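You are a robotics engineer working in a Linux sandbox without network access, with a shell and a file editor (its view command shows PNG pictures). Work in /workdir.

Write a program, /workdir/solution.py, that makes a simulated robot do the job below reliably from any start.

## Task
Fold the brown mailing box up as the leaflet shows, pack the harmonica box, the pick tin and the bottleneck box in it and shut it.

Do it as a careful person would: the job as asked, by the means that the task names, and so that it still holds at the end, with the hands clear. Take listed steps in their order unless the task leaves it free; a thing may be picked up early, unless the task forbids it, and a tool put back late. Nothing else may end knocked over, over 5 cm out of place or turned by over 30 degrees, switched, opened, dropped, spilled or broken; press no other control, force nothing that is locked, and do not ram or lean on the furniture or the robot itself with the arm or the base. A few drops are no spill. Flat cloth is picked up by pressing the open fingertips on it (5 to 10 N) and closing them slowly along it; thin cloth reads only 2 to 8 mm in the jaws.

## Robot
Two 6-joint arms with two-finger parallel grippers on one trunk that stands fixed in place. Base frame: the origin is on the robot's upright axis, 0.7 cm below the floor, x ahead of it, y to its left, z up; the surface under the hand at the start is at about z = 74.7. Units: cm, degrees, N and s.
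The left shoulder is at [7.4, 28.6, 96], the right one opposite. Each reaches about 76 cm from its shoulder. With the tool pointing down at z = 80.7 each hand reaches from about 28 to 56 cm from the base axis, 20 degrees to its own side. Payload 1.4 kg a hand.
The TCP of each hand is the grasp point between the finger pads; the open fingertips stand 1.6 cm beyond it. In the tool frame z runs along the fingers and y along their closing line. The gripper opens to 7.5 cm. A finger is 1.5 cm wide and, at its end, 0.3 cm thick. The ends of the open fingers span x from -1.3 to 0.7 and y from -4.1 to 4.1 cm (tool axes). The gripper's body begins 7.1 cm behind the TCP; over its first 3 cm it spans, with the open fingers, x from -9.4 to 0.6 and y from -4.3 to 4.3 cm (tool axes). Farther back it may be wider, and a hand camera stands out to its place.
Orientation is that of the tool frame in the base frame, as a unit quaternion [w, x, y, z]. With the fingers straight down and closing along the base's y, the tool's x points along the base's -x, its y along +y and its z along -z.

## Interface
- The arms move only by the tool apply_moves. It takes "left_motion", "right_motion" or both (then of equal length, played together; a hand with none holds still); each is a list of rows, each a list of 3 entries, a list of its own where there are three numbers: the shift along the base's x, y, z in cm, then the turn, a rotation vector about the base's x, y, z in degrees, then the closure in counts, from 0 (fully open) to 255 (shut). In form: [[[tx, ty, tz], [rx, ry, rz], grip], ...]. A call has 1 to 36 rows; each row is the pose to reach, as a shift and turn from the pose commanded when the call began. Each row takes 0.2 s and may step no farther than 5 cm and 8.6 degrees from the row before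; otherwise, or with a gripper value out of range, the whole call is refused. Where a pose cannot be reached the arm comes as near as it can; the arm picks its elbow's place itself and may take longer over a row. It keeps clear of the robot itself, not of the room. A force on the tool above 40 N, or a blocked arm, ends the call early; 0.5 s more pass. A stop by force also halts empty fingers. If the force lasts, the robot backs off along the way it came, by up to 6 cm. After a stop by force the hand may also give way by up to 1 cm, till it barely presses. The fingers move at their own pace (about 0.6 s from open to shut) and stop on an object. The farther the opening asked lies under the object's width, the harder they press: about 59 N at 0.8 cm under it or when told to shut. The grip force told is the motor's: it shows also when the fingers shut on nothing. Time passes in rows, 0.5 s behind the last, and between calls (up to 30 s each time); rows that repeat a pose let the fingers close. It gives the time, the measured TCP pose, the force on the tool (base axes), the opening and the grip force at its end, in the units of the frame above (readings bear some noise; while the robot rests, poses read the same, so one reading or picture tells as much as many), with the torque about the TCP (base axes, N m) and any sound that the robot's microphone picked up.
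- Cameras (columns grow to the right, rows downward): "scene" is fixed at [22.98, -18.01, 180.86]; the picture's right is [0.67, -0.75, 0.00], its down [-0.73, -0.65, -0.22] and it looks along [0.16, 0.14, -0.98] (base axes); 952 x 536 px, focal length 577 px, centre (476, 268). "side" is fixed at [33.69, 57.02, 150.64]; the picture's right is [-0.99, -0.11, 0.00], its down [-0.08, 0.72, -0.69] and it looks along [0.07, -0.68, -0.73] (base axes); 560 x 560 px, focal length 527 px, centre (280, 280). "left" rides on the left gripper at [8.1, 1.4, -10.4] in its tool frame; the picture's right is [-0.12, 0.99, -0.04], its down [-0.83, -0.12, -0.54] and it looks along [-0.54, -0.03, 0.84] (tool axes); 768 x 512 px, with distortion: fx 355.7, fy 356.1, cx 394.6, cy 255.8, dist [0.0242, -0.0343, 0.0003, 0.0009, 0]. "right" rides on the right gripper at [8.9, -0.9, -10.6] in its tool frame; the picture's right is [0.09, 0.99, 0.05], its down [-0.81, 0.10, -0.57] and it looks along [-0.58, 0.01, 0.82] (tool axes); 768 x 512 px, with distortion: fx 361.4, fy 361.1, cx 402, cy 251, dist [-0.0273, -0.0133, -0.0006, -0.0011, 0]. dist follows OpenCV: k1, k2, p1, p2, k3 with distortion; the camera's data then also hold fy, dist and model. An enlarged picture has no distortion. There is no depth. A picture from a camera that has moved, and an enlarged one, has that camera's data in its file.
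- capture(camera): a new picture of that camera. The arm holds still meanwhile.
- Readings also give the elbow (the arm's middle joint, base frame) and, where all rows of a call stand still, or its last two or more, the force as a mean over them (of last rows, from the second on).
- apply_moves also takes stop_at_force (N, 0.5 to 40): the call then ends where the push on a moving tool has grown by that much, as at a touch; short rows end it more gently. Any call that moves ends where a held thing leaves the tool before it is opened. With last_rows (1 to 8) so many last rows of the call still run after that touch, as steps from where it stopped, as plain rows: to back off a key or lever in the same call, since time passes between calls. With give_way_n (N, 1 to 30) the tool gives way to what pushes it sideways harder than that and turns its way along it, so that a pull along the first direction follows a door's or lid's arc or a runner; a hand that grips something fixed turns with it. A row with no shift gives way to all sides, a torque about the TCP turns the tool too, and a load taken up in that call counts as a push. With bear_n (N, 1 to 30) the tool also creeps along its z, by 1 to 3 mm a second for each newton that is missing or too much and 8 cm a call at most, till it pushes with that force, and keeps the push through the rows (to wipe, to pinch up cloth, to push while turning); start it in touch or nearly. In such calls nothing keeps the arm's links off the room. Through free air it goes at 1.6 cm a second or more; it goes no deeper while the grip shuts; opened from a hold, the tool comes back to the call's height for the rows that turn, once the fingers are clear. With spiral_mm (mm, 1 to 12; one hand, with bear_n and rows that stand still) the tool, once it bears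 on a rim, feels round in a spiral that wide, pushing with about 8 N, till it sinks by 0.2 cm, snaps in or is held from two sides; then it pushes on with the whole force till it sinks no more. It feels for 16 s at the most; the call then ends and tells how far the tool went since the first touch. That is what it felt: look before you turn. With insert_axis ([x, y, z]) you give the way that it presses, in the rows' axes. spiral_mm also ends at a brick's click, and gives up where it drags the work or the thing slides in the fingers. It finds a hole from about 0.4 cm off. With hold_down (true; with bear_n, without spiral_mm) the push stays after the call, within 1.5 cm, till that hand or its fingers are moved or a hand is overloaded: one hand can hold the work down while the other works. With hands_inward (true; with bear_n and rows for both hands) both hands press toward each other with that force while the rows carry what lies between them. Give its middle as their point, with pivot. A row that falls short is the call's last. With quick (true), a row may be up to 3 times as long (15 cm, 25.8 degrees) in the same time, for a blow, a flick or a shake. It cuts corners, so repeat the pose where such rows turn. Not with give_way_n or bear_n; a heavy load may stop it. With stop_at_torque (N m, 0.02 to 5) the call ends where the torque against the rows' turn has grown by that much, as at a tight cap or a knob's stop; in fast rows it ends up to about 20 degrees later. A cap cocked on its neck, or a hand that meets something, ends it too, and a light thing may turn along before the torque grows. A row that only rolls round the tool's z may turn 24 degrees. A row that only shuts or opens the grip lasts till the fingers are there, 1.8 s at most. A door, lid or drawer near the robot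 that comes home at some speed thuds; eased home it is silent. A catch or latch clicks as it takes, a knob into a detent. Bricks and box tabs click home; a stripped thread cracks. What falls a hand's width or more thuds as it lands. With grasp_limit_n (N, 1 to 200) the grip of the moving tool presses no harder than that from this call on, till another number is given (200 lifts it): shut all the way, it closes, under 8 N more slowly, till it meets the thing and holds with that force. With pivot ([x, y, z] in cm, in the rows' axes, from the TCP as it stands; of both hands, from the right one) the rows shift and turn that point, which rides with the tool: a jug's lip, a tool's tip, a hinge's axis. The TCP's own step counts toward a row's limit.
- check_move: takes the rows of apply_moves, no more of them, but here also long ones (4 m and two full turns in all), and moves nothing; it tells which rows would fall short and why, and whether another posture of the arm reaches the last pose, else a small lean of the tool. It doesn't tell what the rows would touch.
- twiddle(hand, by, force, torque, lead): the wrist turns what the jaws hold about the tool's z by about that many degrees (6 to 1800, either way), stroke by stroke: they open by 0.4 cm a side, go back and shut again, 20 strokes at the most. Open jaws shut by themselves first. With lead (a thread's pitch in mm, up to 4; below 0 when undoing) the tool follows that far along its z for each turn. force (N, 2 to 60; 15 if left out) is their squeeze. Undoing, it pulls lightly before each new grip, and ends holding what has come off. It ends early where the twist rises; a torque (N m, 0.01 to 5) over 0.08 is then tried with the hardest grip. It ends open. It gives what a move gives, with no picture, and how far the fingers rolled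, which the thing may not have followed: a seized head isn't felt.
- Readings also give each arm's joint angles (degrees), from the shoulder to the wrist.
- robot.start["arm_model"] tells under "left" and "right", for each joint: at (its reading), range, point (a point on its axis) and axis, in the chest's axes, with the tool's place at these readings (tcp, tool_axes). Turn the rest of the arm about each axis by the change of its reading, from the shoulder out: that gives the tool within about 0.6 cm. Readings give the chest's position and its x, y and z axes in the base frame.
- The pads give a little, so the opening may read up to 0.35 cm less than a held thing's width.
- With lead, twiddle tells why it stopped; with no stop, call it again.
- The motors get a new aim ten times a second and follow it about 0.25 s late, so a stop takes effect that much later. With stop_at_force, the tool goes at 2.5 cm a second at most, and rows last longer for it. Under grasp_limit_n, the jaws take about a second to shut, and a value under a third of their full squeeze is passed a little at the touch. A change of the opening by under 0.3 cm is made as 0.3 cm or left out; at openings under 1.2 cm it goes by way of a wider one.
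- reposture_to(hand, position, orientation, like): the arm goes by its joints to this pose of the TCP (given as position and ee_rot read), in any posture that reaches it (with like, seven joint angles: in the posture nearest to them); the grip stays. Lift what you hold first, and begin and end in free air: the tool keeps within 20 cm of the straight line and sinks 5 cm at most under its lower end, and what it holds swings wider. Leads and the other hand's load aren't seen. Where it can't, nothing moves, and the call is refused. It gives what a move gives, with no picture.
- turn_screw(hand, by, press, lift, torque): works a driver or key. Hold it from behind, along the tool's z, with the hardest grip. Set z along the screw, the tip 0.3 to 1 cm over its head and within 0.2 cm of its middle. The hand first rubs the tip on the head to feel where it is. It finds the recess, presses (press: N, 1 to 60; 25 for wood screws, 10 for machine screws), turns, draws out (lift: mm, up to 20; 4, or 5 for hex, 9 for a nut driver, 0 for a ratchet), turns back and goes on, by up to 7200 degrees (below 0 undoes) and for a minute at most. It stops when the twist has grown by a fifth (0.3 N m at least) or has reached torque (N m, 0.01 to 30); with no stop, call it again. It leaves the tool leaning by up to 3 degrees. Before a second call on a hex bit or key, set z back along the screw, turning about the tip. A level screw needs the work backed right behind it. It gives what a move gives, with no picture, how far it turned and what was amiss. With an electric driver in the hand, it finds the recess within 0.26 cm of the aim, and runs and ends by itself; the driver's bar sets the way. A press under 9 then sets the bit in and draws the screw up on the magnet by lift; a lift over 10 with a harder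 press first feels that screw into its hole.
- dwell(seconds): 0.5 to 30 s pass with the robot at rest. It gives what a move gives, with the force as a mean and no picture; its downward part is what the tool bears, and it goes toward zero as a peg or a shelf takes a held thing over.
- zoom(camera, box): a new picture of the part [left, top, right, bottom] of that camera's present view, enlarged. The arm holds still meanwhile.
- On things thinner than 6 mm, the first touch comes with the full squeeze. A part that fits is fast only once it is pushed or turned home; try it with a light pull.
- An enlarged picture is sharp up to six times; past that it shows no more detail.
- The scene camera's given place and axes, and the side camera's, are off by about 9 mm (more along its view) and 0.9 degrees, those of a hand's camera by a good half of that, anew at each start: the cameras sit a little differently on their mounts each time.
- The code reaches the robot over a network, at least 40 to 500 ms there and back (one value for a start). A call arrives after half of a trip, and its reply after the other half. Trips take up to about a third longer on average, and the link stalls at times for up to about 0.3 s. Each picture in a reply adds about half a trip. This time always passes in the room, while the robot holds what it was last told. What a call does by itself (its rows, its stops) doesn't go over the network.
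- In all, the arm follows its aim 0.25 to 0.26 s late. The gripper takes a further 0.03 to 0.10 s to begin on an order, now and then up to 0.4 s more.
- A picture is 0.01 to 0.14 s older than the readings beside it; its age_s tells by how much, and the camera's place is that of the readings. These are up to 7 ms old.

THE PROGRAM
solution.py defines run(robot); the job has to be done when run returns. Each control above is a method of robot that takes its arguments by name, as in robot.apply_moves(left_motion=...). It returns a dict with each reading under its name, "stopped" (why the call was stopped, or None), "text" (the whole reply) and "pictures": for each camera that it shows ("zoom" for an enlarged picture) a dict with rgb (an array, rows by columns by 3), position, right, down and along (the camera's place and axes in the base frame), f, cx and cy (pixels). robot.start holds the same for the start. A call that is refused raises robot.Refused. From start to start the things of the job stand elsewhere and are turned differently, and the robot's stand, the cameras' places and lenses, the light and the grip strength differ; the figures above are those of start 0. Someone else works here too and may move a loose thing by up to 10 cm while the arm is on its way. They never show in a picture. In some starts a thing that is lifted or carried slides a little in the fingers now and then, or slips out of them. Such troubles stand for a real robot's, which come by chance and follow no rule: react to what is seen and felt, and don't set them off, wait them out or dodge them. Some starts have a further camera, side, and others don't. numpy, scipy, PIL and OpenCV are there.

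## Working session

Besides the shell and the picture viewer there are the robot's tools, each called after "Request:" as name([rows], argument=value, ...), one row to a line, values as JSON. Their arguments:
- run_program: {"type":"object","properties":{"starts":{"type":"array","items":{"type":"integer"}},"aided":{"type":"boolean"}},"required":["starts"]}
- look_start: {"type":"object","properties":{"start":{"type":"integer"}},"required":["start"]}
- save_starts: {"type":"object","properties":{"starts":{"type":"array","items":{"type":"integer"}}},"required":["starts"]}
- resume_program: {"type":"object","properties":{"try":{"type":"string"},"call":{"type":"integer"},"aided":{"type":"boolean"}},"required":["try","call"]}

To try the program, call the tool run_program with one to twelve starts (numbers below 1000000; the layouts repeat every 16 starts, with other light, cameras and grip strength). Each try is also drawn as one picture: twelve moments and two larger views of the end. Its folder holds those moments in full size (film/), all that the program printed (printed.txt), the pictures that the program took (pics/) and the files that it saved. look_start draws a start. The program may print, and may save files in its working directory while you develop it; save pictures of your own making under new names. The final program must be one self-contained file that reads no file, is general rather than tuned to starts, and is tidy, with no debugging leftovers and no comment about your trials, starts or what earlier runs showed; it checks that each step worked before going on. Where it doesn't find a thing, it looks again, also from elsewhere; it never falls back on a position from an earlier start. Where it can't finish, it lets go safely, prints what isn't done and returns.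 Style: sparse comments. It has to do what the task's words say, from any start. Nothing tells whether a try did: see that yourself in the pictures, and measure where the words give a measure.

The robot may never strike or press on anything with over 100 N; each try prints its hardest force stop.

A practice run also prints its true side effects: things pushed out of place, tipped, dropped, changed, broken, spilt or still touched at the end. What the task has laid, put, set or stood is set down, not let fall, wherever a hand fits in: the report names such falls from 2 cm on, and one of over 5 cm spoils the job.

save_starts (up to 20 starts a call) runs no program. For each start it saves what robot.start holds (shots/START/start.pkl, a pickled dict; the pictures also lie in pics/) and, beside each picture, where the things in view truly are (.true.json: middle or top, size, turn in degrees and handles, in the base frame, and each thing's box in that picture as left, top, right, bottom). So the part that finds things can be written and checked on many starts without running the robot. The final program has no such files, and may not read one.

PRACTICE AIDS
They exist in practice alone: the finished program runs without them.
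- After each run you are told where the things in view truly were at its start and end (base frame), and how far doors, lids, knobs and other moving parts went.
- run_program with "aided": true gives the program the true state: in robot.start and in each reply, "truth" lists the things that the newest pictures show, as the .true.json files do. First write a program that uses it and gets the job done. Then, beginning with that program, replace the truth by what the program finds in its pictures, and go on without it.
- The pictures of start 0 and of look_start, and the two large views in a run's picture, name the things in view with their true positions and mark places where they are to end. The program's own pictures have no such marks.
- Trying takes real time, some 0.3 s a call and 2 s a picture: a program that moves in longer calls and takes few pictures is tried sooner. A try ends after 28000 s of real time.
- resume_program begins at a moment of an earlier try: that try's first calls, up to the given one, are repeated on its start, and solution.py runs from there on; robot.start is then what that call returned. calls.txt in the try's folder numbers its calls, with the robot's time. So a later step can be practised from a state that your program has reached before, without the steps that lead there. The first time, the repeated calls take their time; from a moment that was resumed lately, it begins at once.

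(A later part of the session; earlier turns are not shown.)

```bash
cd /workdir && cat src/arm.py src/rig.py
```

```text
# ---------------------------------------------------------------- the arms
# A hand's place is always that of the middle between its fingertips.

TIP = V(-0.25, 0, 1.6)
WRIST = V(-4.4, 0, -16.67) - TIP
UPPER_ARM, FOREARM, WRIST_LINK, ELBOW_KINK = 26.4, 25.23, 7.4, 13.76
FULL_OPENING = 7.5
JOINT_STIFFNESS = V(80, 80, 80, 10, 10, 10)
NO_PUSH = np.zeros(6)


def force(f, lever=(0, 0, 0)):
    return np.r_[f, np.cross(lever, f)]


def nudged(T, shift):
    return pose(T[:3, 3] + shift[3:], from_rotvec(shift[:3]) @ T[:3, :3])


def between(T, goal):
    return np.r_[rotvec((goal @ inv(T))[:3, :3]), (goal - T)[:3, 3]]


def hand_pose(side, q):
    q = np.moveaxis(q, -1, 0)[..., None]
    out, n = EX * cosd(q[0]) + EY * sind(q[0]), EY * cosd(q[0]) - EX * sind(q[0])
    upper, fore, d = (out * sind(a) + EZ * cosd(a) for a in (q[1], q[1] + q[2] - ELBOW_KINK, q[1] + q[2] + q[3]))
    z, x0 = d * cosd(q[4]) - n * sind(q[4]), np.cross(n, d)
    x = x0 * cosd(q[5]) + np.cross(z, x0) * sind(q[5])
    R = np.stack([x, np.cross(z, x), z], -1)
    return pose(V(6, 30 * side, 96) + 2 * out + UPPER_ARM * upper + FOREARM * fore + WRIST_LINK * d - R @ WRIST, R)


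class Posture:
    """The joints of an arm whose hand has the pose `T`, which may be a stack of poses."""

    def __init__(self, side, T):
        root, (tip, R) = V(6, 30 * side, 96), split(T)
        wrist, z = tip + R @ WRIST, R[..., 2]
        out = unit((wrist - root) * [1, 1, 0])
        n = np.cross(EZ, out)
        d = unit(z - n * dot(z, n)[..., None])
        shoulder, knuckle = root + 2 * out, wrist - WRIST_LINK * d
        r, h = dot(knuckle - shoulder, out), (knuckle - shoulder)[..., 2]
        self.stretch = np.hypot(r, h)
        c = np.clip((self.stretch ** 2 - UPPER_ARM ** 2 - FOREARM ** 2) / (2 * UPPER_ARM * FOREARM), -1, 1)
        q2 = atand(r, h) - atand(FOREARM * np.sqrt(1 - c * c), UPPER_ARM + FOREARM * c)
        q3 = np.degrees(np.arccos(c)) + ELBOW_KINK
        q4 = wrap(atand(dot(d, out), d[..., 2]) - q2 - q3)
        q5 = -np.degrees(np.arcsin(dot(z, n)))
        x0 = np.cross(n, d)
        q6 = atand(dot(np.cross(x0, R[..., 0]), z), dot(x0, R[..., 0]))
        self.q = np.stack([atand(out[..., 1], out[..., 0]), q2, q3, q4, q5, q6], -1)
        elbow = shoulder + UPPER_ARM * (out * sind(q2)[..., None] + EZ * cosd(q2)[..., None])
        self.side, self.T, self.tip, self.R, self.down = side, T, tip, R, d
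        self.points, self.axes = [root, shoulder, elbow, knuckle, wrist, wrist], [EZ, n, n, n, x0, z]

    def margin(self, zeros=0):
        """Degrees left to the nearest end of a joint."""
        q = np.abs(self.q - zeros)
        return np.min([(50.6 - self.stretch) * 5, 170 - q[..., 2], 87 - q[..., 3], 84 - q[..., 4], 117 - q[..., 5]], 0)

    def links(self):
        """The arm above the hand as (end, end, radius)."""
        _, shoulder, elbow, knuckle, wrist, _ = self.points
        return [(shoulder, elbow, 4.5), (elbow, knuckle, 4.0), (knuckle, wrist, 3.8), (wrist, wrist - 7 * self.axes[4], 3.4)]

    def joint_effects(self):
        return np.array([np.r_[a, np.radians(np.cross(a, self.tip - p))] for a, p in zip(self.axes, self.points)]).T

    def torques(self, push):
        """The joints' torques for a push, given as force (N) and moment (N cm) about the fingertips."""
        return np.stack([dot(a, np.cross(self.tip - p, push[:3]) + push[3:]) for a, p in zip(self.axes, self.points)], -1) / 100

    def pushing(self, push):
        """The pose to ask for so that the soft joints give that push at this one."""
        return hand_pose(self.side, self.q + np.degrees(self.torques(push) / JOINT_STIFFNESS))

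    def error_terms(self, push=NO_PUSH):
        """How the hand's true place depends on the joints' zeros, their sag, their play and the arm's seat."""
        _, shoulder, elbow, knuckle, wrist, _ = self.points
        masses = [(1.3, (shoulder + elbow) / 2), (0.9, (elbow + knuckle) / 2),
                  (0.45, knuckle + 5 * self.down - 5 * self.axes[4]), (0.35, wrist + 3 * self.axes[5]),
                  (0.7, self.tip + self.R @ V(-3.95, 0, -9.1))]
        load = V(0, *[0.098 * sum(m * (c - self.points[j]) for m, c in masses[j - 1:]) @ np.cross(self.axes[j], EZ)
                      for j in range(1, 6)]) - self.torques(push)
        J = self.joint_effects()
        return np.hstack([J, (J * load)[:, 1:5], (J * np.tanh(load / V(1, 1, 1, 0.1, 0.05, 1)))[:, 3:5], np.eye(6)])


ARM_ERROR = np.r_[np.zeros(6), 0.03, 0.04, 0.25, 0.25, 0.22, 0.05, np.zeros(6)]
ARM_DOUBT = np.r_[0.6, 0.8, 0.6, 2.0, 1.8, 1.8, 0.03, 0.04, 0.1, 0.1, 0.08, 0.05, [0.15] * 3, [0.15] * 3]
JOINT_SCATTER = V(0.14, 0.04, 0.07, 0.12, 0.12, 0.25)


def block(xs, ys, zs):
    return list(itertools.product(xs, ys, zs))


def hand_pieces(opening, camera):
    """The hand as convex pieces, in tool axes from the fingertips: four of the fingers, then body and camera."""
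    pieces = []
    for s in (1, -1):
        def ys(thickness):
            return s * opening / 2, s * (opening / 2 + thickness)
        middle = block((-5.0, 0.75), ys(1.5), [-4.9])
        pieces += [block((-0.55, 0.55), ys(0.25), [0]) + middle,
                   middle + block([-9.15], ys(2.2), [-6.3]) + block((-9.15, 0.85), ys(2.5), [-8.2])]
    wide = max(4.3, opening / 2 + 2.5)
    pieces += [block((-9.15, 0.85), (-wide, wide), (-8.0, -10.8)), block((-9.0, -1.2), (-3, 3), (-10.8, -16)),
               np.array(block((-1.5, 1.5), (-1.3, 1.3), (-1.6, 1.4))) + camera + V(0.5, 0, -0.6),
               np.array(block((-9.5, 0), (-0.7, 0.7), (-1.2, 0))) + camera]
    return [np.array(p, float) for p in pieces]


def hand_balls(opening, camera):
    """The hand as balls (x, y, z, radius), which are the more generous the farther they are from the fingertips."""
    balls = []
    for depth in (0.25, 0.9, 1.6, 2.4, 3.3, 4.4, 5.7, 7.2):
        r = np.interp(depth, [0, 4.9, 8.2], [0.13, 0.75, 1.25])
        xs = np.linspace(np.interp(depth, [0, 4.9, 6.3], [-0.55, -5.0, -9.15]) + r, 0.65 - r, 3 + (depth > 5))
        balls += [(*c, r) for c in block(xs, (-opening / 2 - r, opening / 2 + r), [-depth])]
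    wide = max(4.3, opening / 2 + 2.5) - 1.5
    balls += [(*c, 1.6) for c in block((-7.7, -4.2, -0.7), np.linspace(-wide, wide, 4), [-9.4])]
    balls += [(-5, 0, -13, 3.7), (*(camera + V(0.5, 0, -0.7)), 1.9)] + [(*(camera - V(x, 0, 0.6)), 0.9) for x in (2.5, 5)]
    balls = np.array(balls)
    balls[:, 3] += 0.06 * norm(balls[:, :3] * [1, 0, 1], axis=1)
    return balls


class Arm:
    def __init__(self, name, start):
        self.name, self.side = name, 1 if name == 'left' else -1
        self.error = ARM_ERROR
        self.read(start)
        self.wanted = self.sent = self.reading
        self.wanted_opening, self.push, self.astray = self.opening, NO_PUSH, False
        self.camera = (inv(self.reading) @ V(*start['pictures'][name]['position'], 1))[:3]

    def read(self, reply):
        w, x, y, z = reply[self.name + '_ee_rot']
        self.reading = pose(reply[self.name + '_position'], Rotation.from_quat([x, y, z, w]).as_matrix()) @ pose(TIP)
        self.force = V(*reply.get(self.name + '_mean force', reply[self.name + '_contact_force']))
        self.opening = reply[self.name + '_grip_width']

    def shift(self, T, push):
        return Posture(self.side, T).error_terms(push) @ self.error

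    def truly(self, T):
        return nudged(T, self.shift(T, self.push))

    def as_read(self, T, push):
        return nudged(T, -self.shift(nudged(T, -self.shift(T, push)), push))

    @property
    def pose(self):
        return self.truly(self.reading)

    @property
    def tip(self):
        return self.pose[:3, 3]

    @property
    def aim(self):
        return self.truly(self.wanted)

    def bulk(self, posture):
        """The whole arm as a few large balls: their middles and radii."""
        hand = np.array([(0, 0, -1, 1.5), (-2, 0, -5, 3.5), (-4, 0, -10, 5), (*self.camera, 2)])
        links = [(a + (b - a) * u, r) for (a, b, r), n in zip(posture.links(), (3, 5, 1, 2)) for u in np.linspace(1, 0, n, False)]
        middles = np.concatenate([moved(posture.T, hand[:, :3]), np.stack([c for c, _ in links], -2)], -2)
        return middles, np.r_[hand[:, 3], [r for _, r in links]]

    def ease(self, T):
        """How well poses keep from the joints' ends, the robot's shelf and its shoulders: 1 is ample, 0 is not at all."""
        posture = Posture(self.side, T)
        hand = moved(T, np.array([(-1.9, 0, -2.7), (-3.8, 0, -7.2), self.camera]))
        P = np.concatenate([hand, np.stack(posture.points[3:5], -2)], -2)
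        shelf = norm(np.maximum(np.abs(P - V(0, 0, 81.7)) - V(14, 41, 0.8), 0), axis=-1)
        seats = norm(np.maximum(np.abs(np.abs(P) - V(6, 30, 91.4)) - V(0, 0, 6.4), 0), axis=-1) - 3.5
        body = (np.minimum(shelf, seats) - V(8.4, 10.5, 5.8, 9, 7)).min(-1)
        return np.minimum((posture.margin(self.error[:6]) - 2) / 10, body / 3)


# ---------------------------------------------------------------- the robot

def find_fingertip(view, tip, R, y):
    """The picture point of the fingertip's corner that is expected at `y` along the closing line, or None."""
    centre = view.project(tip + R @ V(0.55, y, 0))
    up = unit(centre - view.project(tip + R @ V(0.6, y + 0.05 * np.sign(y), -1)))
    right, k, step = V(-up[1], up[0]), view.f[0] / np.linalg.norm(tip - view.p), 0.02
    a, b = np.arange(-1.8, 1.8, step), np.arange(1.8, -3, -step)
    red = view.sample(view.rgb, centre + k * (a[None, :, None] * right + b[:, None, None] * up)).max(2)
    dark = cv2.threshold(red, 0, 1, cv2.THRESH_BINARY_INV + cv2.THRESH_OTSU)[1]
    dark = cv2.morphologyEx(dark, cv2.MORPH_OPEN, np.ones((11, 7), np.uint8))
    count, labels, stats, _ = cv2.connectedComponentsWithStats(dark)
    if count < 2:
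        return None
    i = 1 + np.argmax(stats[1:, cv2.CC_STAT_AREA])
    finger, top = labels == i, stats[i, cv2.CC_STAT_TOP]
    if not 3 < top < len(b) - 55 or finger[top + 10].sum() * step > 0.75 or finger[top + 50].sum() * step > 1.6:
        return None
    return centre + k * ((a[0] + np.flatnonzero(finger[top + 4]).mean() * step) * right + (b[top] + step / 2) * up)


class Rig:
    def __init__(self, robot):
        self.robot = robot
        self.left, self.right = self.arms = [Arm(name, robot.start) for name in ('left', 'right')]
        self.fixed = {name: View(pic) for name, pic in robot.start['pictures'].items() if name in ('scene', 'side')}
        self.belief = Belief()
        for arm in self.arms:
            arm.error = self.belief.x[self.belief.part[arm.name + ' arm']]

    @property
    def box(self):
        return self.belief.box

    def other(self, arm):
        return self.right if arm is self.left else self.left

    def call(self, control, **arguments):
        reply = getattr(self.robot, control)(**arguments)
        if 'left_position' in reply:
            for arm in self.arms:
                arm.read(reply)
        return reply

    def move(self, arm, path, step=3.0, turn=7.0, rest=0, **options):
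        """Takes a hand through waypoints (pose, opening, push); what is left out or None stays."""
        now, rows = (arm.aim, arm.wanted_opening, arm.push), []
        for waypoint in path:
            goal = [old if new is None else new for new, old in itertools.zip_longest(waypoint, now)]
            shift = between(now[0], goal[0])
            asked = between(*(Posture(arm.side, T).pushing(push) for T, _, push in (now, goal)))
            count = int(max(norm(shift[3:]) / step, norm(shift[:3]) / turn, norm(asked[3:]) / 4.4, norm(asked[:3]) / 8,
                            norm((goal[2] - now[2])[:3]) / 4, 0.1) + 0.99)
            for u in np.arange(1, count + 1) / count:
                push = now[2] + (goal[2] - now[2]) * u
                rows.append((arm.as_read(nudged(now[0], shift * u), push), goal[1], push))
            now = goal
        rows += rows[-1:] * rest
        return all(self.play(arm, rows[i:i + 36], options) for i in range(0, len(rows), 36))

    def play(self, arm, rows, options):
        poses = [Posture(arm.side, T).pushing(push) for T, _, push in rows]
        motion = [[((T - arm.sent) @ V(*-TIP, 1))[:3].tolist(), rotvec((T @ inv(arm.sent))[:3, :3]).tolist(),
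                   int(np.clip(round(255 * (1 - row[1] / FULL_OPENING)), 0, 255))] for T, row in zip(poses, rows)]
        reply = self.call('apply_moves', **{arm.name + '_motion': motion}, **options)
        short = re.search(r'row (\d+):.*?short by ([\d.]+) cm and ([\d.]+)', reply['text'])
        before, last = arm.sent, int(short.group(1)) - 1 if short else -1
        (arm.wanted, arm.wanted_opening, arm.push), arm.sent = rows[last], poses[last]
        if reply['stopped']:
            arm.wanted, arm.sent, arm.push = arm.reading, arm.reading, NO_PUSH
        elif short:
            back = between(poses[last], ([before] + poses)[last])
            back *= min(1, (float(short.group(2)) + float(short.group(3)) / 5) / (norm(back[3:]) + norm(back[:3]) / 5 + 0.01))
            arm.wanted, arm.sent = nudged(arm.wanted, back), nudged(arm.sent, back)
        arm.astray |= bool(short or reply['stopped'])
        return not (short or reply['stopped'])

    def go(self, arm, T=None, opening=None, push=None, **options):
        return self.move(arm, [(T, opening, push)], **options)

    def regain(self, arm):
        """After a stop the commanded pose is only roughly known; in free air this sets it anew."""
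        if arm.astray:
            p, R = split(arm.sent @ pose(-TIP))
            try:
                self.call('reposture_to', hand=arm.name, position=p.tolist(), orientation=np.roll(Rotation.from_matrix(R).as_quat(), 1).tolist())
                arm.astray = False
            except self.robot.Refused as e:
                self.log('regain refused',e)

    def home_in(self, arm, T, within=0.15, tries=2):
        """Makes up for the joints' friction till the hand is where it should be."""
        for _ in range(tries):
            miss = T[:3, 3] - arm.tip
            if norm(miss) > within:
                self.go(arm, pose(miss * min(1, 1.5 / norm(miss))) @ arm.aim)

    def view(self, camera, centre=None, size=None):
        """A new picture, enlarged to `size` cm around `centre` if that is given, placed by the present estimate."""
        arm = {'left': self.left, 'right': self.right}.get(camera)
        if centre is None:
            view = View(self.call('capture', camera=camera)['pictures'][camera])
        else:
            whole = self.view(camera) if arm else self.fixed[camera]
            if not arm:
                whole.place(self.belief.x[self.belief.part[camera]].copy())
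            half = min(whole.f[0] * size / 2 / np.linalg.norm(centre - whole.p), whole.h / 2 - 1)
            middle = np.clip(whole.project(centre), half, V(whole.w, whole.h) - half)
            part = [int(v) for v in (*(middle - half), *(middle + half))]
            view = View(self.call('zoom', camera=camera, box=part)['pictures']['zoom'])
        return self.placed(view, camera)

    def placed(self, view, camera):
        arm = {'left': self.left, 'right': self.right}.get(camera)
        part = self.belief.part
        view.terms = np.zeros((6, len(self.belief.x)))
        if arm:
            posture = Posture(arm.side, arm.reading)
            J = posture.joint_effects() * JOINT_SCATTER
            view.pivot, view.scatter = posture.tip, J @ J.T + np.diag(np.repeat([0.1, 0.04], 3) ** 2)
            view.terms[:, part[camera + ' arm']] = posture.error_terms(arm.push)
            view.terms[:, part[camera]] = np.kron(np.eye(2), posture.R)
        else:
            view.terms[:, part[camera]] = np.eye(6)
            view.scatter = np.diag(np.repeat([0.015, 0.03], 3) ** 2)
        view.place(view.terms @ self.belief.x)
        for each in self.arms:
            T = each.pose
            for piece in hand_pieces(each.opening, each.camera)[:6 if each is arm else None]:
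                view.hide(moved(T, piece), 0.25 if each is arm else 0.6)
            for a, b, radius in Posture(each.side, T).links() if each is not arm else []:
                view.hide(np.linspace(a, b, 6), radius + 0.5)
        return view

    def look(self, camera, guesses=(), centre=None, size=None):
        self.last_view = self.view(camera, centre, size)
        return self.belief.absorb(self.last_view, guesses)

    def sight_fingers(self, arm):
        """Learns from the fingertips in a hand's picture how its camera sits on the hand."""
        view = self.view(arm.name, arm.tip, 10)
        view.place(np.zeros(6))
        ys = [0.0] if arm.opening < 0.3 else [s * (arm.opening / 2 + 0.12) for s in (1, -1)]
        tip, R = split(arm.reading)
        found = [find_fingertip(view, tip, R, y) for y in ys]
        if any(uv is None for uv in found):
            return False
        corners = moved(arm.reading, np.array([(0.55, y, 0) for y in ys]))
        expected = view.project(corners)
        A = np.zeros((expected.size, len(self.belief.x)))
        for j, nudge in enumerate(np.kron(np.eye(2), R).T):
            view.place(0.05 * nudge)
            A[:, self.belief.part[arm.name].start + j] = (view.project(corners) - expected).ravel() / 0.05
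        self.belief.measure(A, (np.array(found) - expected).ravel(), 0.003 * view.f[0])
        return True
```

```bash
cd /workdir && cat src/plan.py
```

```text
# ---------------------------------------------------------------- planning

TIP_BALLS, FINGER_BALLS = 12, 52
HOLD = force(-12 * EZ)
Stage = collections.namedtuple('Stage', 'T opening angles floor press', defaults=({}, np.eye(4), 0))


def lean(degrees):
    return turned(-EX, degrees)


def spot(out, up, inward=0.0):
    """A hand's frame beside a crease, with the jaws across it and leaning `inward`."""
    return shifted(0, out, -up) @ lean(inward)


def on_flap(angle, radius):
    """The frame of a hand that holds a flap by its faces, `radius` from the crease."""
    return lean(angle - 90) @ shifted(z=-radius)


def grips(places, tilts, cost):
    """Ways to set the hand in a frame: along its x, tilted about the closing line, either way round."""
    ways = list(itertools.product(places, tilts, (0, 180)))
    return (np.array([shifted(x) @ turned(EY, tilt) @ turned(EZ, flip) for x, tilt, flip in ways]),
            np.array([cost(x, tilt) for x, tilt, _ in ways]))


def pokes():
    """Ways to point shut fingers at a spot from above."""
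    tilts = [(0, 0)] + list(itertools.product((20, 38), range(0, 360, 45)))
    Rs = np.array([rot(EZ, way) @ rot(EX, tilt) @ rot(EZ, roll) @ DOWN for tilt, way in tilts for roll in range(0, 360, 45)])
    return pose(R=Rs), 1 + Rs[:, 2, 2]


def gap(balls, others):
    (P, r), (Q, s) = balls, others
    Q, s = Q.reshape(-1, 3), np.broadcast_to(s, Q.shape[:-1]).ravel()
    return ((cdist(P.reshape(-1, 3), Q) - s).min(1).reshape(P.shape[:-1]) - r).min(-1)


def hand_at(arm, T, opening):
    balls = hand_balls(opening, arm.camera)
    return moved(T, balls[:, :3]), balls[:, 3]


def room(balls, box, floor=None, held=()):
    """How far balls are from the table and the box. In the blank's frame, if the floor's pose in it is given."""
    P, r = balls
    distances = box.distances(P, floor)
    for name in held:
        distances[name][..., :FINGER_BALLS] = np.inf
    least = np.min([*distances.values(), P[..., 2] - (box['z'] if floor is None else 0)], 0)
    return (least - r)[..., TIP_BALLS if held else 0:].min(-1)


class Stroke:
    """A hand's work on the box: its stages in the frame `base`, the grips to choose from and the panels it touches."""

    def __init__(self, base, stages, ways, held, back_off=4.0, steadied=False):
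        self.base, self.stages, (self.grips, self.costs) = base, stages, ways
        self.held, self.back_off, self.steadied = held, back_off, steadied
        first = base @ stages[0].T @ self.grips @ shifted(z=-back_off)
        self.poses = np.stack([first] + [stage.floor @ base @ stage.T @ self.grips for stage in stages], 1)
        self.rooms = None

    def room(self, arm, box):
        if self.rooms is None:
            self.rooms = np.min([room(hand_at(arm, self.poses[:, i], stage.opening), box.but(stage.angles), stage.floor, self.held)
                                 for i, stage in enumerate(self.stages[:1] + self.stages)], 0)
        return 0.5 + self.rooms


class Planner(Rig):
    """Scores are in cm of clearance, or the like of it; 1 is ample and 0 is none."""

    def scores(self, arm, stroke, box):
        poses = box.T @ stroke.poses
        pressed = [arm.ease(Posture(arm.side, poses[:, i]).pushing(force(-stage.press * EZ)))
                   for i, stage in enumerate(stroke.stages, 1) if stage.press]
        return np.min([arm.ease(poses).min(1), np.minimum(stroke.room(arm, box), 1)] + pressed, 0)

    def bulk(self, arm, T=None):
        return arm.bulk(Posture(arm.side, arm.pose if T is None else T))

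    def way_cost(self, arm, T):
        return np.abs(Posture(arm.side, T).q - Posture(arm.side, arm.pose).q).max(-1) / 1000

    def choose(self, stroke, box):
        """The best (score, arm, grip, pose of the other hand that steadies the box)."""
        options = []
        for arm in self.arms:
            scores = self.scores(arm, stroke, box)
            costs = stroke.costs + self.way_cost(arm, box.T @ stroke.poses[:, 0])
            best = [i for i in np.argsort(costs - scores) if scores[i] > 0]
            if not stroke.steadied:
                options += [(scores[i] - costs[i], scores[i], arm, stroke.grips[i], None) for i in best[:1]]
            elif best:
                holds, hold_scores, hold_costs = self.holds(self.other(arm), stroke, box)
                holder = self.bulk(self.other(arm), box.T @ holds)
                for i in best[::len(best) // 20 + 1]:
                    both = np.minimum(np.minimum(hold_scores, scores[i]), (gap(holder, self.bulk(arm, box.T @ stroke.poses[i])) - 2) / 4)
                    j = np.argmax(both - hold_costs - (both <= 0))
                    options.append((both[j] - hold_costs[j] - costs[i], both[j], arm, stroke.grips[i], holds[j]))
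        return max([o for o in options if o[1] > 0], key=lambda o: o[0], default=(0, 0, None, None, None))[1:]

    def holds(self, arm, stroke, box):
        """Poses in which shut fingers can press the blank on the table, with their scores and costs."""
        states = [box.but(stage.angles) for stage in stroke.stages[::-2]]
        points = block((-5.5, 0, 5.5), (-5.5, 0, 5.5), [0.3])
        for name, ys in (('lid', (17, 24)), ('inner', (-12, -17.5))):
            if all(abs(state[n]) < 4 for state in states for n in lineage(name)):
                points += block((-4.5, 4.5), ys, [0.3])
        poses = np.concatenate(np.array([pose(p) for p in points])[:, None] @ pokes()[0])
        scores = np.minimum(arm.ease(Posture(arm.side, box.T @ poses).pushing(HOLD)), arm.ease(box.T @ poses @ shifted(z=-4)))
        keep = np.argsort(-scores)[:max((scores > 0).sum(), 1)]
        poses, scores = poses[keep], np.minimum(scores[keep], 1)
        for state in states:
            scores = np.minimum(scores, room(hand_at(arm, poses, 0), state, np.eye(4), ['floor']) * 1.5)
        stays = np.abs(box.T @ poses - arm.aim).max((1, 2)) < 1
        stays &= self.way_cost(arm, box.T @ poses) < 0.008
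        return poses, scores, self.way_cost(arm, box.T @ poses) + 0.5 * (1 + poses[:, 2, 2]) + 0.2 * ~stays

    def route(self, arm, goal, opening, load=None):
        """Poses on a clear way to `goal`, or None. `load` is what the hand holds, as balls in its frame."""
        ends, box, rng = np.array([arm.aim, goal]), self.box, np.random.default_rng(0)
        q = Posture(arm.side, ends).q
        shares = np.r_[np.linspace(0, 1, 6, False), np.linspace(1, 2, 28, False), np.linspace(2, 3, 7)]
        blend = np.maximum(1 - np.abs(shares[:, None] - np.arange(4)), 0)
        for scatter, count in ((0, 1), (12, 6), (30, 12)):
            knots = []
            for height in (0, 7, 12, 18, 26, 34) * count:
                raised = [shifted(z=max(box['z'] + height - T[2, 3], 0)) @ T for T in ends]
                vias = Posture(arm.side, np.array(raised)).q + rng.normal(size=(2, 6)) * scatter * V(1, 0.5, 0.5, 1, 1, 2)
                knots.append([q[0], *np.clip(vias, [-140, -60, 40, -78, -76, -108], [140, 100, 160, 78, 76, 108]), q[1]])
            T = hand_pose(arm.side, blend @ np.array(knots))
            hand, bulk = hand_at(arm, T, max(opening, arm.opening)), self.bulk(arm, T)
            parts = [hand, (bulk[0][..., 4:, :], bulk[1][4:])] + ([(moved(T, load[0]), load[1])] if load else [])
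            clear = np.min([np.minimum(room(part, box), self.clear_of_things(part)) for part in parts]
                           + [3 * arm.ease(T), gap(bulk, self.bulk(self.other(arm))) - 1.5], 0)
            turn = np.degrees(norm(np.diff(T[..., :3, :3], axis=1), axis=(2, 3)) / 1.414)
            rows = np.cumsum(np.maximum(norm(np.diff(T[..., :3, 3], axis=1), axis=2) / 3.8, turn / 7.2), 1)
            rows = np.pad(rows, ((0, 0), (1, 0)))
            needed = np.minimum(np.minimum(clear[:, :1] + 0.5 * rows, clear[:, -1:] + 0.5 * (rows[:, -1:] - rows)) - 0.4, 2.0)
            short = np.maximum(needed - clear, 0).max(1)
            i = np.argmin(rows[:, -1] + 30 * short)
            if short[i] < 0.1 + scatter / 35:
                at = np.interp(steps(0, rows[i, -1], 1), rows[i], shares)[1:-1]
                return [*hand_pose(arm.side, np.maximum(1 - np.abs(at[:, None] - np.arange(4)), 0) @ knots[i]), goal]
        return None

    def travel(self, arm, goal, opening=None, load=None):
        opening = arm.wanted_opening if opening is None else opening
        self.let_up(arm)
        way = self.route(arm, goal, opening, load)
        if way is None or gap(self.bulk(arm, goal), self.bulk(self.other(arm))) < 2:
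            self.park(self.other(arm))
            way = self.route(arm, goal, opening, load)
        if way is None or not self.move(arm, [(T, opening) for T in way], step=4.4, turn=8):
            raise Trouble('the %s hand found no clear way' % arm.name)
        self.regain(arm)

    def park(self, arm):
        self.let_up(arm)
        goal = pose((17, 54 * arm.side, 99), rot(EZ, 50 * arm.side) @ DOWN)
        if norm(goal - arm.aim) > 1:
            self.move(arm, [(T,) for T in self.route(arm, goal, arm.opening) or [arm.aim]], step=4.4, turn=8)

    def let_up(self, arm):
        """Takes a hand off the blank that it has been steadying."""
        if arm.push.any():
            self.move(arm, [(None, None, NO_PUSH), (arm.aim @ shifted(z=-4),)])

    def steady(self, arm, hold):
        T = self.box.T @ hold
        if not (arm.push.any() and self.way_cost(arm, T) < 0.008 and norm(T - arm.aim) < 2):
            self.travel(arm, T @ shifted(z=-4), 0)
            self.move(arm, [(T @ shifted(z=-1),), (T,), (None, None, HOLD)], step=1.5)
```

```bash
cd /workdir && cat src/job.py
```

```text
# ---------------------------------------------------------------- folding

WALL = 5.11
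PRESS = 26


def kept(angle):
    """The angle that a crease springs back to."""
    return 0.62 * (angle - 12)


class Work:
    """A hand set for a stroke."""

    def __init__(self, rig, stroke, arm, grip):
        self.rig, self.stroke, self.arm, self.grip = rig, stroke, arm, grip

    @property
    def base(self):
        return self.rig.box.T @ self.stroke.base

    def at(self, T):
        return self.base @ T @ self.grip

    @property
    def now(self):
        return inv(self.base) @ self.arm.pose @ inv(self.grip)

    def push(self, out, up, lever=(0, 0, 0)):
        R = self.base[:3, :3]
        return force(R @ V(0, out, -up), R @ lever)

    def move(self, path, **options):
        return self.rig.move(self.arm, [(None if w[0] is None else self.at(w[0]), *w[1:]) for w in path], **options)

    def go(self, T=None, opening=None, push=None, **options):
        return self.move([(T, opening, push)], **options)

    def leave(self, opening):
        self.go(None, opening, NO_PUSH)
        self.rig.go(self.arm, self.arm.aim @ shifted(z=-self.stroke.back_off), step=2)


class Folder(Planner):
    def begin(self, stroke):
        """Brings a hand before its work, and the other onto the blank if the stroke needs that."""
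        score, arm, grip, hold = self.choose(stroke, self.box)
        if arm is None:
            raise Trouble('no hand reaches')
        work, first = Work(self, stroke, arm, grip), stroke.stages[0]
        self.travel(arm, work.at(first.T) @ shifted(z=-stroke.back_off), first.opening)
        if stroke.steadied:
            self.steady(self.other(arm), hold)
        else:
            self.park(self.other(arm))
        self.look(arm.name)
        self.home_in(arm, work.at(first.T) @ shifted(z=-stroke.back_off))
        return work

    def review(self, arm, expected, slid=0.7, doubt=6):
        """Looks what a stroke has done; it may also have left the creases as they were."""
        before = {name: self.box[name] for name in expected}
        self.belief.loosen(['x', 'y'], slid)
        self.belief.loosen(['yaw'], 3 * slid)
        for name, angle in expected.items():
            self.belief.expect(name, angle, max(doubt, abs(angle - before[name]) / 3))
        for camera in self.fixed:
            self.look(camera, [before, expected], self.box.at(0, 5, 2), 56)
        self.look(arm.name)

    def break_crease(self, name):
        """One fingertip pins the blank while the other catches the flap's edge, and the hand rolls over the first."""
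        def rolled(angle, width):
            return spot(reach - width, 0.3, angle) @ shifted(y=width / 2 - angle / 120)
        reach = PANELS[name].reach
        astride = Stage(spot(reach / 2 - 0.4, HALF_CARD, -3), reach + 2.2, press=PRESS)
        work = self.begin(Stroke(self.box.crease(name), [astride, Stage(rolled(32, 6), 6, {name: 38}, press=PRESS)],
                                 grips(range(-6, 7, 2), (-15, -7, 0, 7, 15), lambda x, t: abs(x) / 50 + abs(t) / 40), [name], 1.6))
        work.move([(astride.T,), (None, None, work.push(0, -PRESS))], step=1)
        work.go(shifted(y=0.2) @ astride.T, reach - 1, rest=1, grasp_limit_n=14)
        width = work.arm.opening
        here = shifted(*(work.now - rolled(0, width))[:2, 3])
        work.move([(here @ rolled(a, width), None, work.push(0, -PRESS, -lean(a)[:3, 1] * width / 2)) for a in steps(0, 34, 6)], rest=3)
        work.leave(FULL_OPENING)
        self.review(work.arm, {name: 12})

    def stand_up(self, name, angle):
        """Shuts the jaws on a slightly raised flap, which stands it up, and leans it on to `angle`."""
        start, reach = self.box[name], PANELS[name].reach
        edge = reach * cosd(start)
        down = spot(edge + 0.7, 0, -3) @ shifted(y=-3.5)
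        work = self.begin(Stroke(self.box.crease(name), [Stage(down, 7, press=8), Stage(on_flap(angle, 2.5), 0.3, {name: angle})],
                                 grips(range(-6, 7, 2), range(-30, 31, 10), lambda x, t: abs(x) / 50 + abs(t) / 80), [name], 3.5))
        work.move([(down, None, work.push(0, -4)), (spot(edge / 2, 0, -3), edge, work.push(0, -7))], step=1, grasp_limit_n=55)
        path = [(spot(np.interp(w, [0, 3], [0.5, 2.8]), np.interp(w, [0, 3], [1.6, 0])), w * (w > 1.2)) for w in steps(edge, 0, 0.45)]
        work.move(path)
        work.go(spot(0, 2.0), 0, work.push(0, -2), rest=4)
        radius = -work.now[2, 3]
        path = [(on_flap(a, radius),) for a in steps(90, angle, 7)]
        work.move(path, rest=3)
        work.move(path[::-1])
        edge = reach * cosd(kept(angle))
        work.go(spot(edge / 2, radius), edge + 2.5)
        work.leave(edge + 2.5)
        self.review(work.arm, {name: kept(angle)}, 1.5)

    def take_wall(self, work):
        work.go(work.stroke.stages[0].T, step=1.5)
        work.go(on_flap(88, 1.8), 0, grasp_limit_n=55, rest=4)

    def wall_stage(self, name):
        edge = WALL * cosd(self.box[name])
        return Stage(spot(edge / 2, 1.6), abs(edge) + 3)

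    def overbend(self, name, angle):
        """One fingertip pins the blank while the other shuts and draws a raised flap far past upright."""
        def bending(a):
            tilt = min((a - start) * 0.8, 34)
            width = (pin * cosd(tilt) + reach * cosd(a - tilt) + HALF_CARD if a < 90 + tilt
                     else (pin * sind(a) + HALF_CARD * (1 + cosd(a))) / sind(a - tilt))
            return Stage(spot(-pin, HALF_CARD, tilt) @ shifted(y=width / 2), width, {name: a}, press=24)

        def pressing(stage):
            return stage.T, stage.opening, work.push(-3, -stage.press, -stage.T[:3, 1] * stage.opening / 2)
        start, reach = self.box[name], PANELS[name].reach
        pin = min(7.2 - reach * cosd(start), reach + 0.6)
        down = Stage(spot(reach * cosd(start) + 0.9, HALF_CARD) @ shifted(y=-3.75), FULL_OPENING)
        work = self.begin(Stroke(self.box.crease(name), [down] + [bending(a) for a in steps(start, angle, 40)],
                                 grips(range(-6, 7, 2), range(-20, 21, 10), lambda x, t: abs(x) / 50 + abs(t) / 60), [name], 6))
        work.move([(shifted(z=-0.5) @ down.T,), (spot(3.75 - pin, 0.6),)], step=1.5)
        path = [pressing(bending(a)) for a in steps(start, angle, 8)]
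        for i in range(0,len(path),3): work.move(path[i:i+3], step=1, grasp_limit_n=30)
        work.move(path[:len(path) // 4:-1], step=1)
        work.go(shifted(y=0.7) @ bending(start + 25).T, FULL_OPENING, NO_PUSH)
        work.leave(FULL_OPENING)
        self.review(work.arm, {name: kept(angle)})

    def carry(self, goal):
        """Takes the box by a side wall and slides it to the pose `goal`."""
        floor = inv(self.box.T) @ goal
        strokes = [Stroke(self.box.crease(side), [self.wall_stage(side), Stage(on_flap(88, 1.8), 4, {}, floor)],
                          grips(range(-6, 7, 3), range(-40, 41, 10), lambda x, t: abs(x) / 50 + abs(t) / 80), [side], 5)
                   for side in ('side+', 'side-') if self.box[side] > 38]
        work = self.begin(max(strokes, key=lambda s: self.choose(s, self.box)[0]))
        self.take_wall(work)
        target = goal @ work.stroke.base @ on_flap(88, 2.0) @ work.grip
        self.go(work.arm, target, step=1.5, turn=3)
        for key, value in zip(STATE, (*goal[:3, 3], self.box['yaw'] + rotvec(floor[:3, :3])[2])):
            self.belief.x[KEYS.index(key)] = value
        work.leave(5)
        self.review(work.arm, {}, 1.5)

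    def fold_ear(self, name, angle):
        side, start = PANELS[name].parent, self.box[name]
        state = {side: min(self.box[side], 84)}
        base = self.box.but(state).crease(name)
        up = np.sign(base[2, 0])
        stages = [Stage(on_flap(a, 4.3), 3.5 if a == start else 0.3, {name: a, **state}) for a in np.linspace(start, angle, 7)]
        work = self.begin(Stroke(base, stages, grips([0.8 * up], up * np.arange(-135, -44, 15), lambda x, t: abs(abs(t) - 90) / 150),
                                 [name], 4, True))
        work.go(stages[0].T, step=1.5)
        work.go(None, 0, grasp_limit_n=20)
        work.move([(on_flap(a, 4.3),) for a in steps(start, angle, 7)])
        self.call('dwell', seconds=1)
        work.move([(on_flap(a, 4.3),) for a in steps(angle, kept(angle), 7)])
        work.leave(3)
        self.review(work.arm, {name: kept(angle)}, 0.3)

    def rock(self, name, angle):
        """Holds a side wall and rocks the box over a crease, which the table then bends."""
        hinge = PANELS[name].crease

        def floor(a):
            return hinge @ lean(-a) @ inv(hinge)
        strokes = [Stroke(self.box.crease(side), [self.wall_stage(side)] + [Stage(on_flap(88, 1.8), 0.3, {name: a}, floor(a))
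                                                  for a in np.linspace(angle / 3, angle, 3)],
                          grips(s * hinge[1, 3] * V(0.55, 0.75), range(-45, 46, 9), lambda x, t: -abs(x) / 20), [side], 5.5)
                   for s, side in ((1, 'side+'), (-1, 'side-'))]
        work = self.begin(max(strokes, key=lambda s: self.choose(s, self.box)[0]))
        base = work.stroke.base
        self.take_wall(work)
        held = on_flap(88, -work.now[2, 3])
        path = [(inv(base) @ floor(a) @ base @ held, None, work.push(0, -2)) for a in steps(0, angle, 5)]
        work.move(path)
        self.call('dwell', seconds=1)
        work.move(path[::-1])
        work.leave(5)
        self.review(work.arm, {name: kept(angle)}, 1.5)

    def raise_front(self):
        """Holds the inner wall, stands the front wall up and bends its top over, away from the ears."""
        def stage(front, roll, press=0):
            angles = {'front': front, 'top': roll - min(roll / 2, 13), 'inner': min(roll / 2, 13)}
            return Stage(inv(base) @ box.but(angles).crease('inner') @ on_flap(angles['inner'], 2.0), 0, angles, press=press)
        box, base = self.box, self.box.crease('front')
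        front, roll = box['front'], box['top'] + box['inner']
        lack = max(50 - front - roll, 0)
        # Pressing down makes the lower of the two close creases give; else the tabs would end above their slots.
        knots = np.array([(front + 0.4 * lack, roll + 0.6 * lack, 0), (70, max(roll, 22), 2), (84, max(roll, 26), 17),
                          (80, 55, 15), (58, 78, 7), (36, 100, 5), (42, 52, 0)])
        stages = [stage(*k) for a, b in zip(knots, knots[1:]) for k in np.linspace(a, b, 7)[1:]]
        start = Stage(stage(*knots[0]).T @ shifted(y=lack / 12), 5)
        work = self.begin(Stroke(base, [start] + stages[2::3], grips((-2, 0, 2), range(-30, 31, 10), lambda x, t: abs(x) / 20 + abs(t) / 60),
                                 ['inner'], 4))
        work.move([(start.T,), (stage(*knots[0]).T,)], step=1.5)
        work.go(None, 0, grasp_limit_n=60, rest=3)
        for i in range(0,36,3): work.move([(s.T, None, work.push(-0.15 * s.press, -s.press)) for s in stages[i:i+3]])
        work.leave(4)
        self.review(work.arm, {'front': 42, 'top': 48}, 1.5)

    def roll_front(self):
        """The back of a finger lifts the front wall and tips the inner wall over the ears; the jaws press it home."""
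        def lifting(front):
            edge = inv(base) @ box.but({'front': front}).frames(np.eye(4))['inner'] @ V(0, -19.8, 0, 1)
            tilt, bite = min((front + roll) / 2 - 55, 0), np.interp(front + roll, [50, 90], [2.0, 1.5])
            along = max(front + roll, 104 + tilt)
            return Stage(spot(edge[1] - bite * cosd(along) + 0.2, -edge[2] - bite * sind(along), tilt), 0, {'front': front})

        def corner(front):
            return V(WALL * cosd(front) - 0.3, WALL * sind(front) + 0.1)

        def rolling(angle, front=90):
            out, up = corner(front) + 3.8 * V(cosd(angle), sind(angle))
            opening = np.interp(angle, [95, 150, 185, 205], [0, 2.1, 2.1, 0.6]) - 3.8 * min(cosd(angle), 0)
            T = spot(out, up, np.interp(angle, [90, 150], [-10, 0])) @ shifted(y=opening / 2)
            return Stage(T, opening, dict(front=front, top=(angle - 85) / 2, inner=(angle - 85) / 2))

        def reached(front):
            tip = work.now @ V(0, -work.arm.opening / 2, 0, 1)
            return atand(*(V(tip[1], -tip[2]) - corner(front))[::-1]) % 360

        def roll_to(goal, front):
            strength, angle = 5, reached(front)
            for _ in range(16):
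                if angle < goal:
                    stage, way = rolling(angle + 14, front), np.interp(angle, [90, 155, 190, 230], [110, 180, 185, 200])
                    work.go(stage.T, stage.opening, work.push(-strength * sind(way), strength * cosd(way)), step=1.2)
                    strength, angle = np.clip(strength + (10 - reached(front) + angle) / 4, 4, 20), reached(front)
        box, base = self.box, self.box.crease('front')
        roll = box['top'] + box['inner']
        rise = [lifting(a) for a in steps(box['front'], 90 - roll / 20, 12)]
        start = Stage(shifted(y=1.2 * (roll < 50)) @ rise[0].T, 0, rise[0].angles)
        shut = Stage(spot(-0.33, 0.6), 1, dict(front=90, top=90, inner=90))
        work = self.begin(Stroke(base, [start] + rise[1::2] + [rolling(a) for a in steps(100 + roll, 230, 25)] + [shut],
                                 grips((-1.5, 0, 1.5), range(-40, 41, 10), lambda x, t: abs(x) / 20 + abs(t) / 100),
                                 ['front', 'top', 'inner'], 4, True))
        work.go(start.T)
        work.move([(s.T, 0, work.push(-2 * sind(s.angles['front']), 2 * cosd(s.angles['front'] + roll))) for s in rise], step=1.2)
        roll_to(222, 86)
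        work.go(spot(-0.9, 0.6), 2.4, work.push(0, -2))
        work.go(shut.T, 0, rest=6, grasp_limit_n=45)
        work.go(None, 3, NO_PUSH)
        work.move([(spot(-0.4, 7.5),), (None, 0), (spot(-0.4, 5.4),), (None, None, work.push(0, -26))], step=1.5, rest=3)
        work.leave(0)
        self.review(work.arm, {n: 90 for n in ('front', 'top', 'inner', 'side+', 'side-', 'front ear+', 'front ear-')}, 0.5)
```

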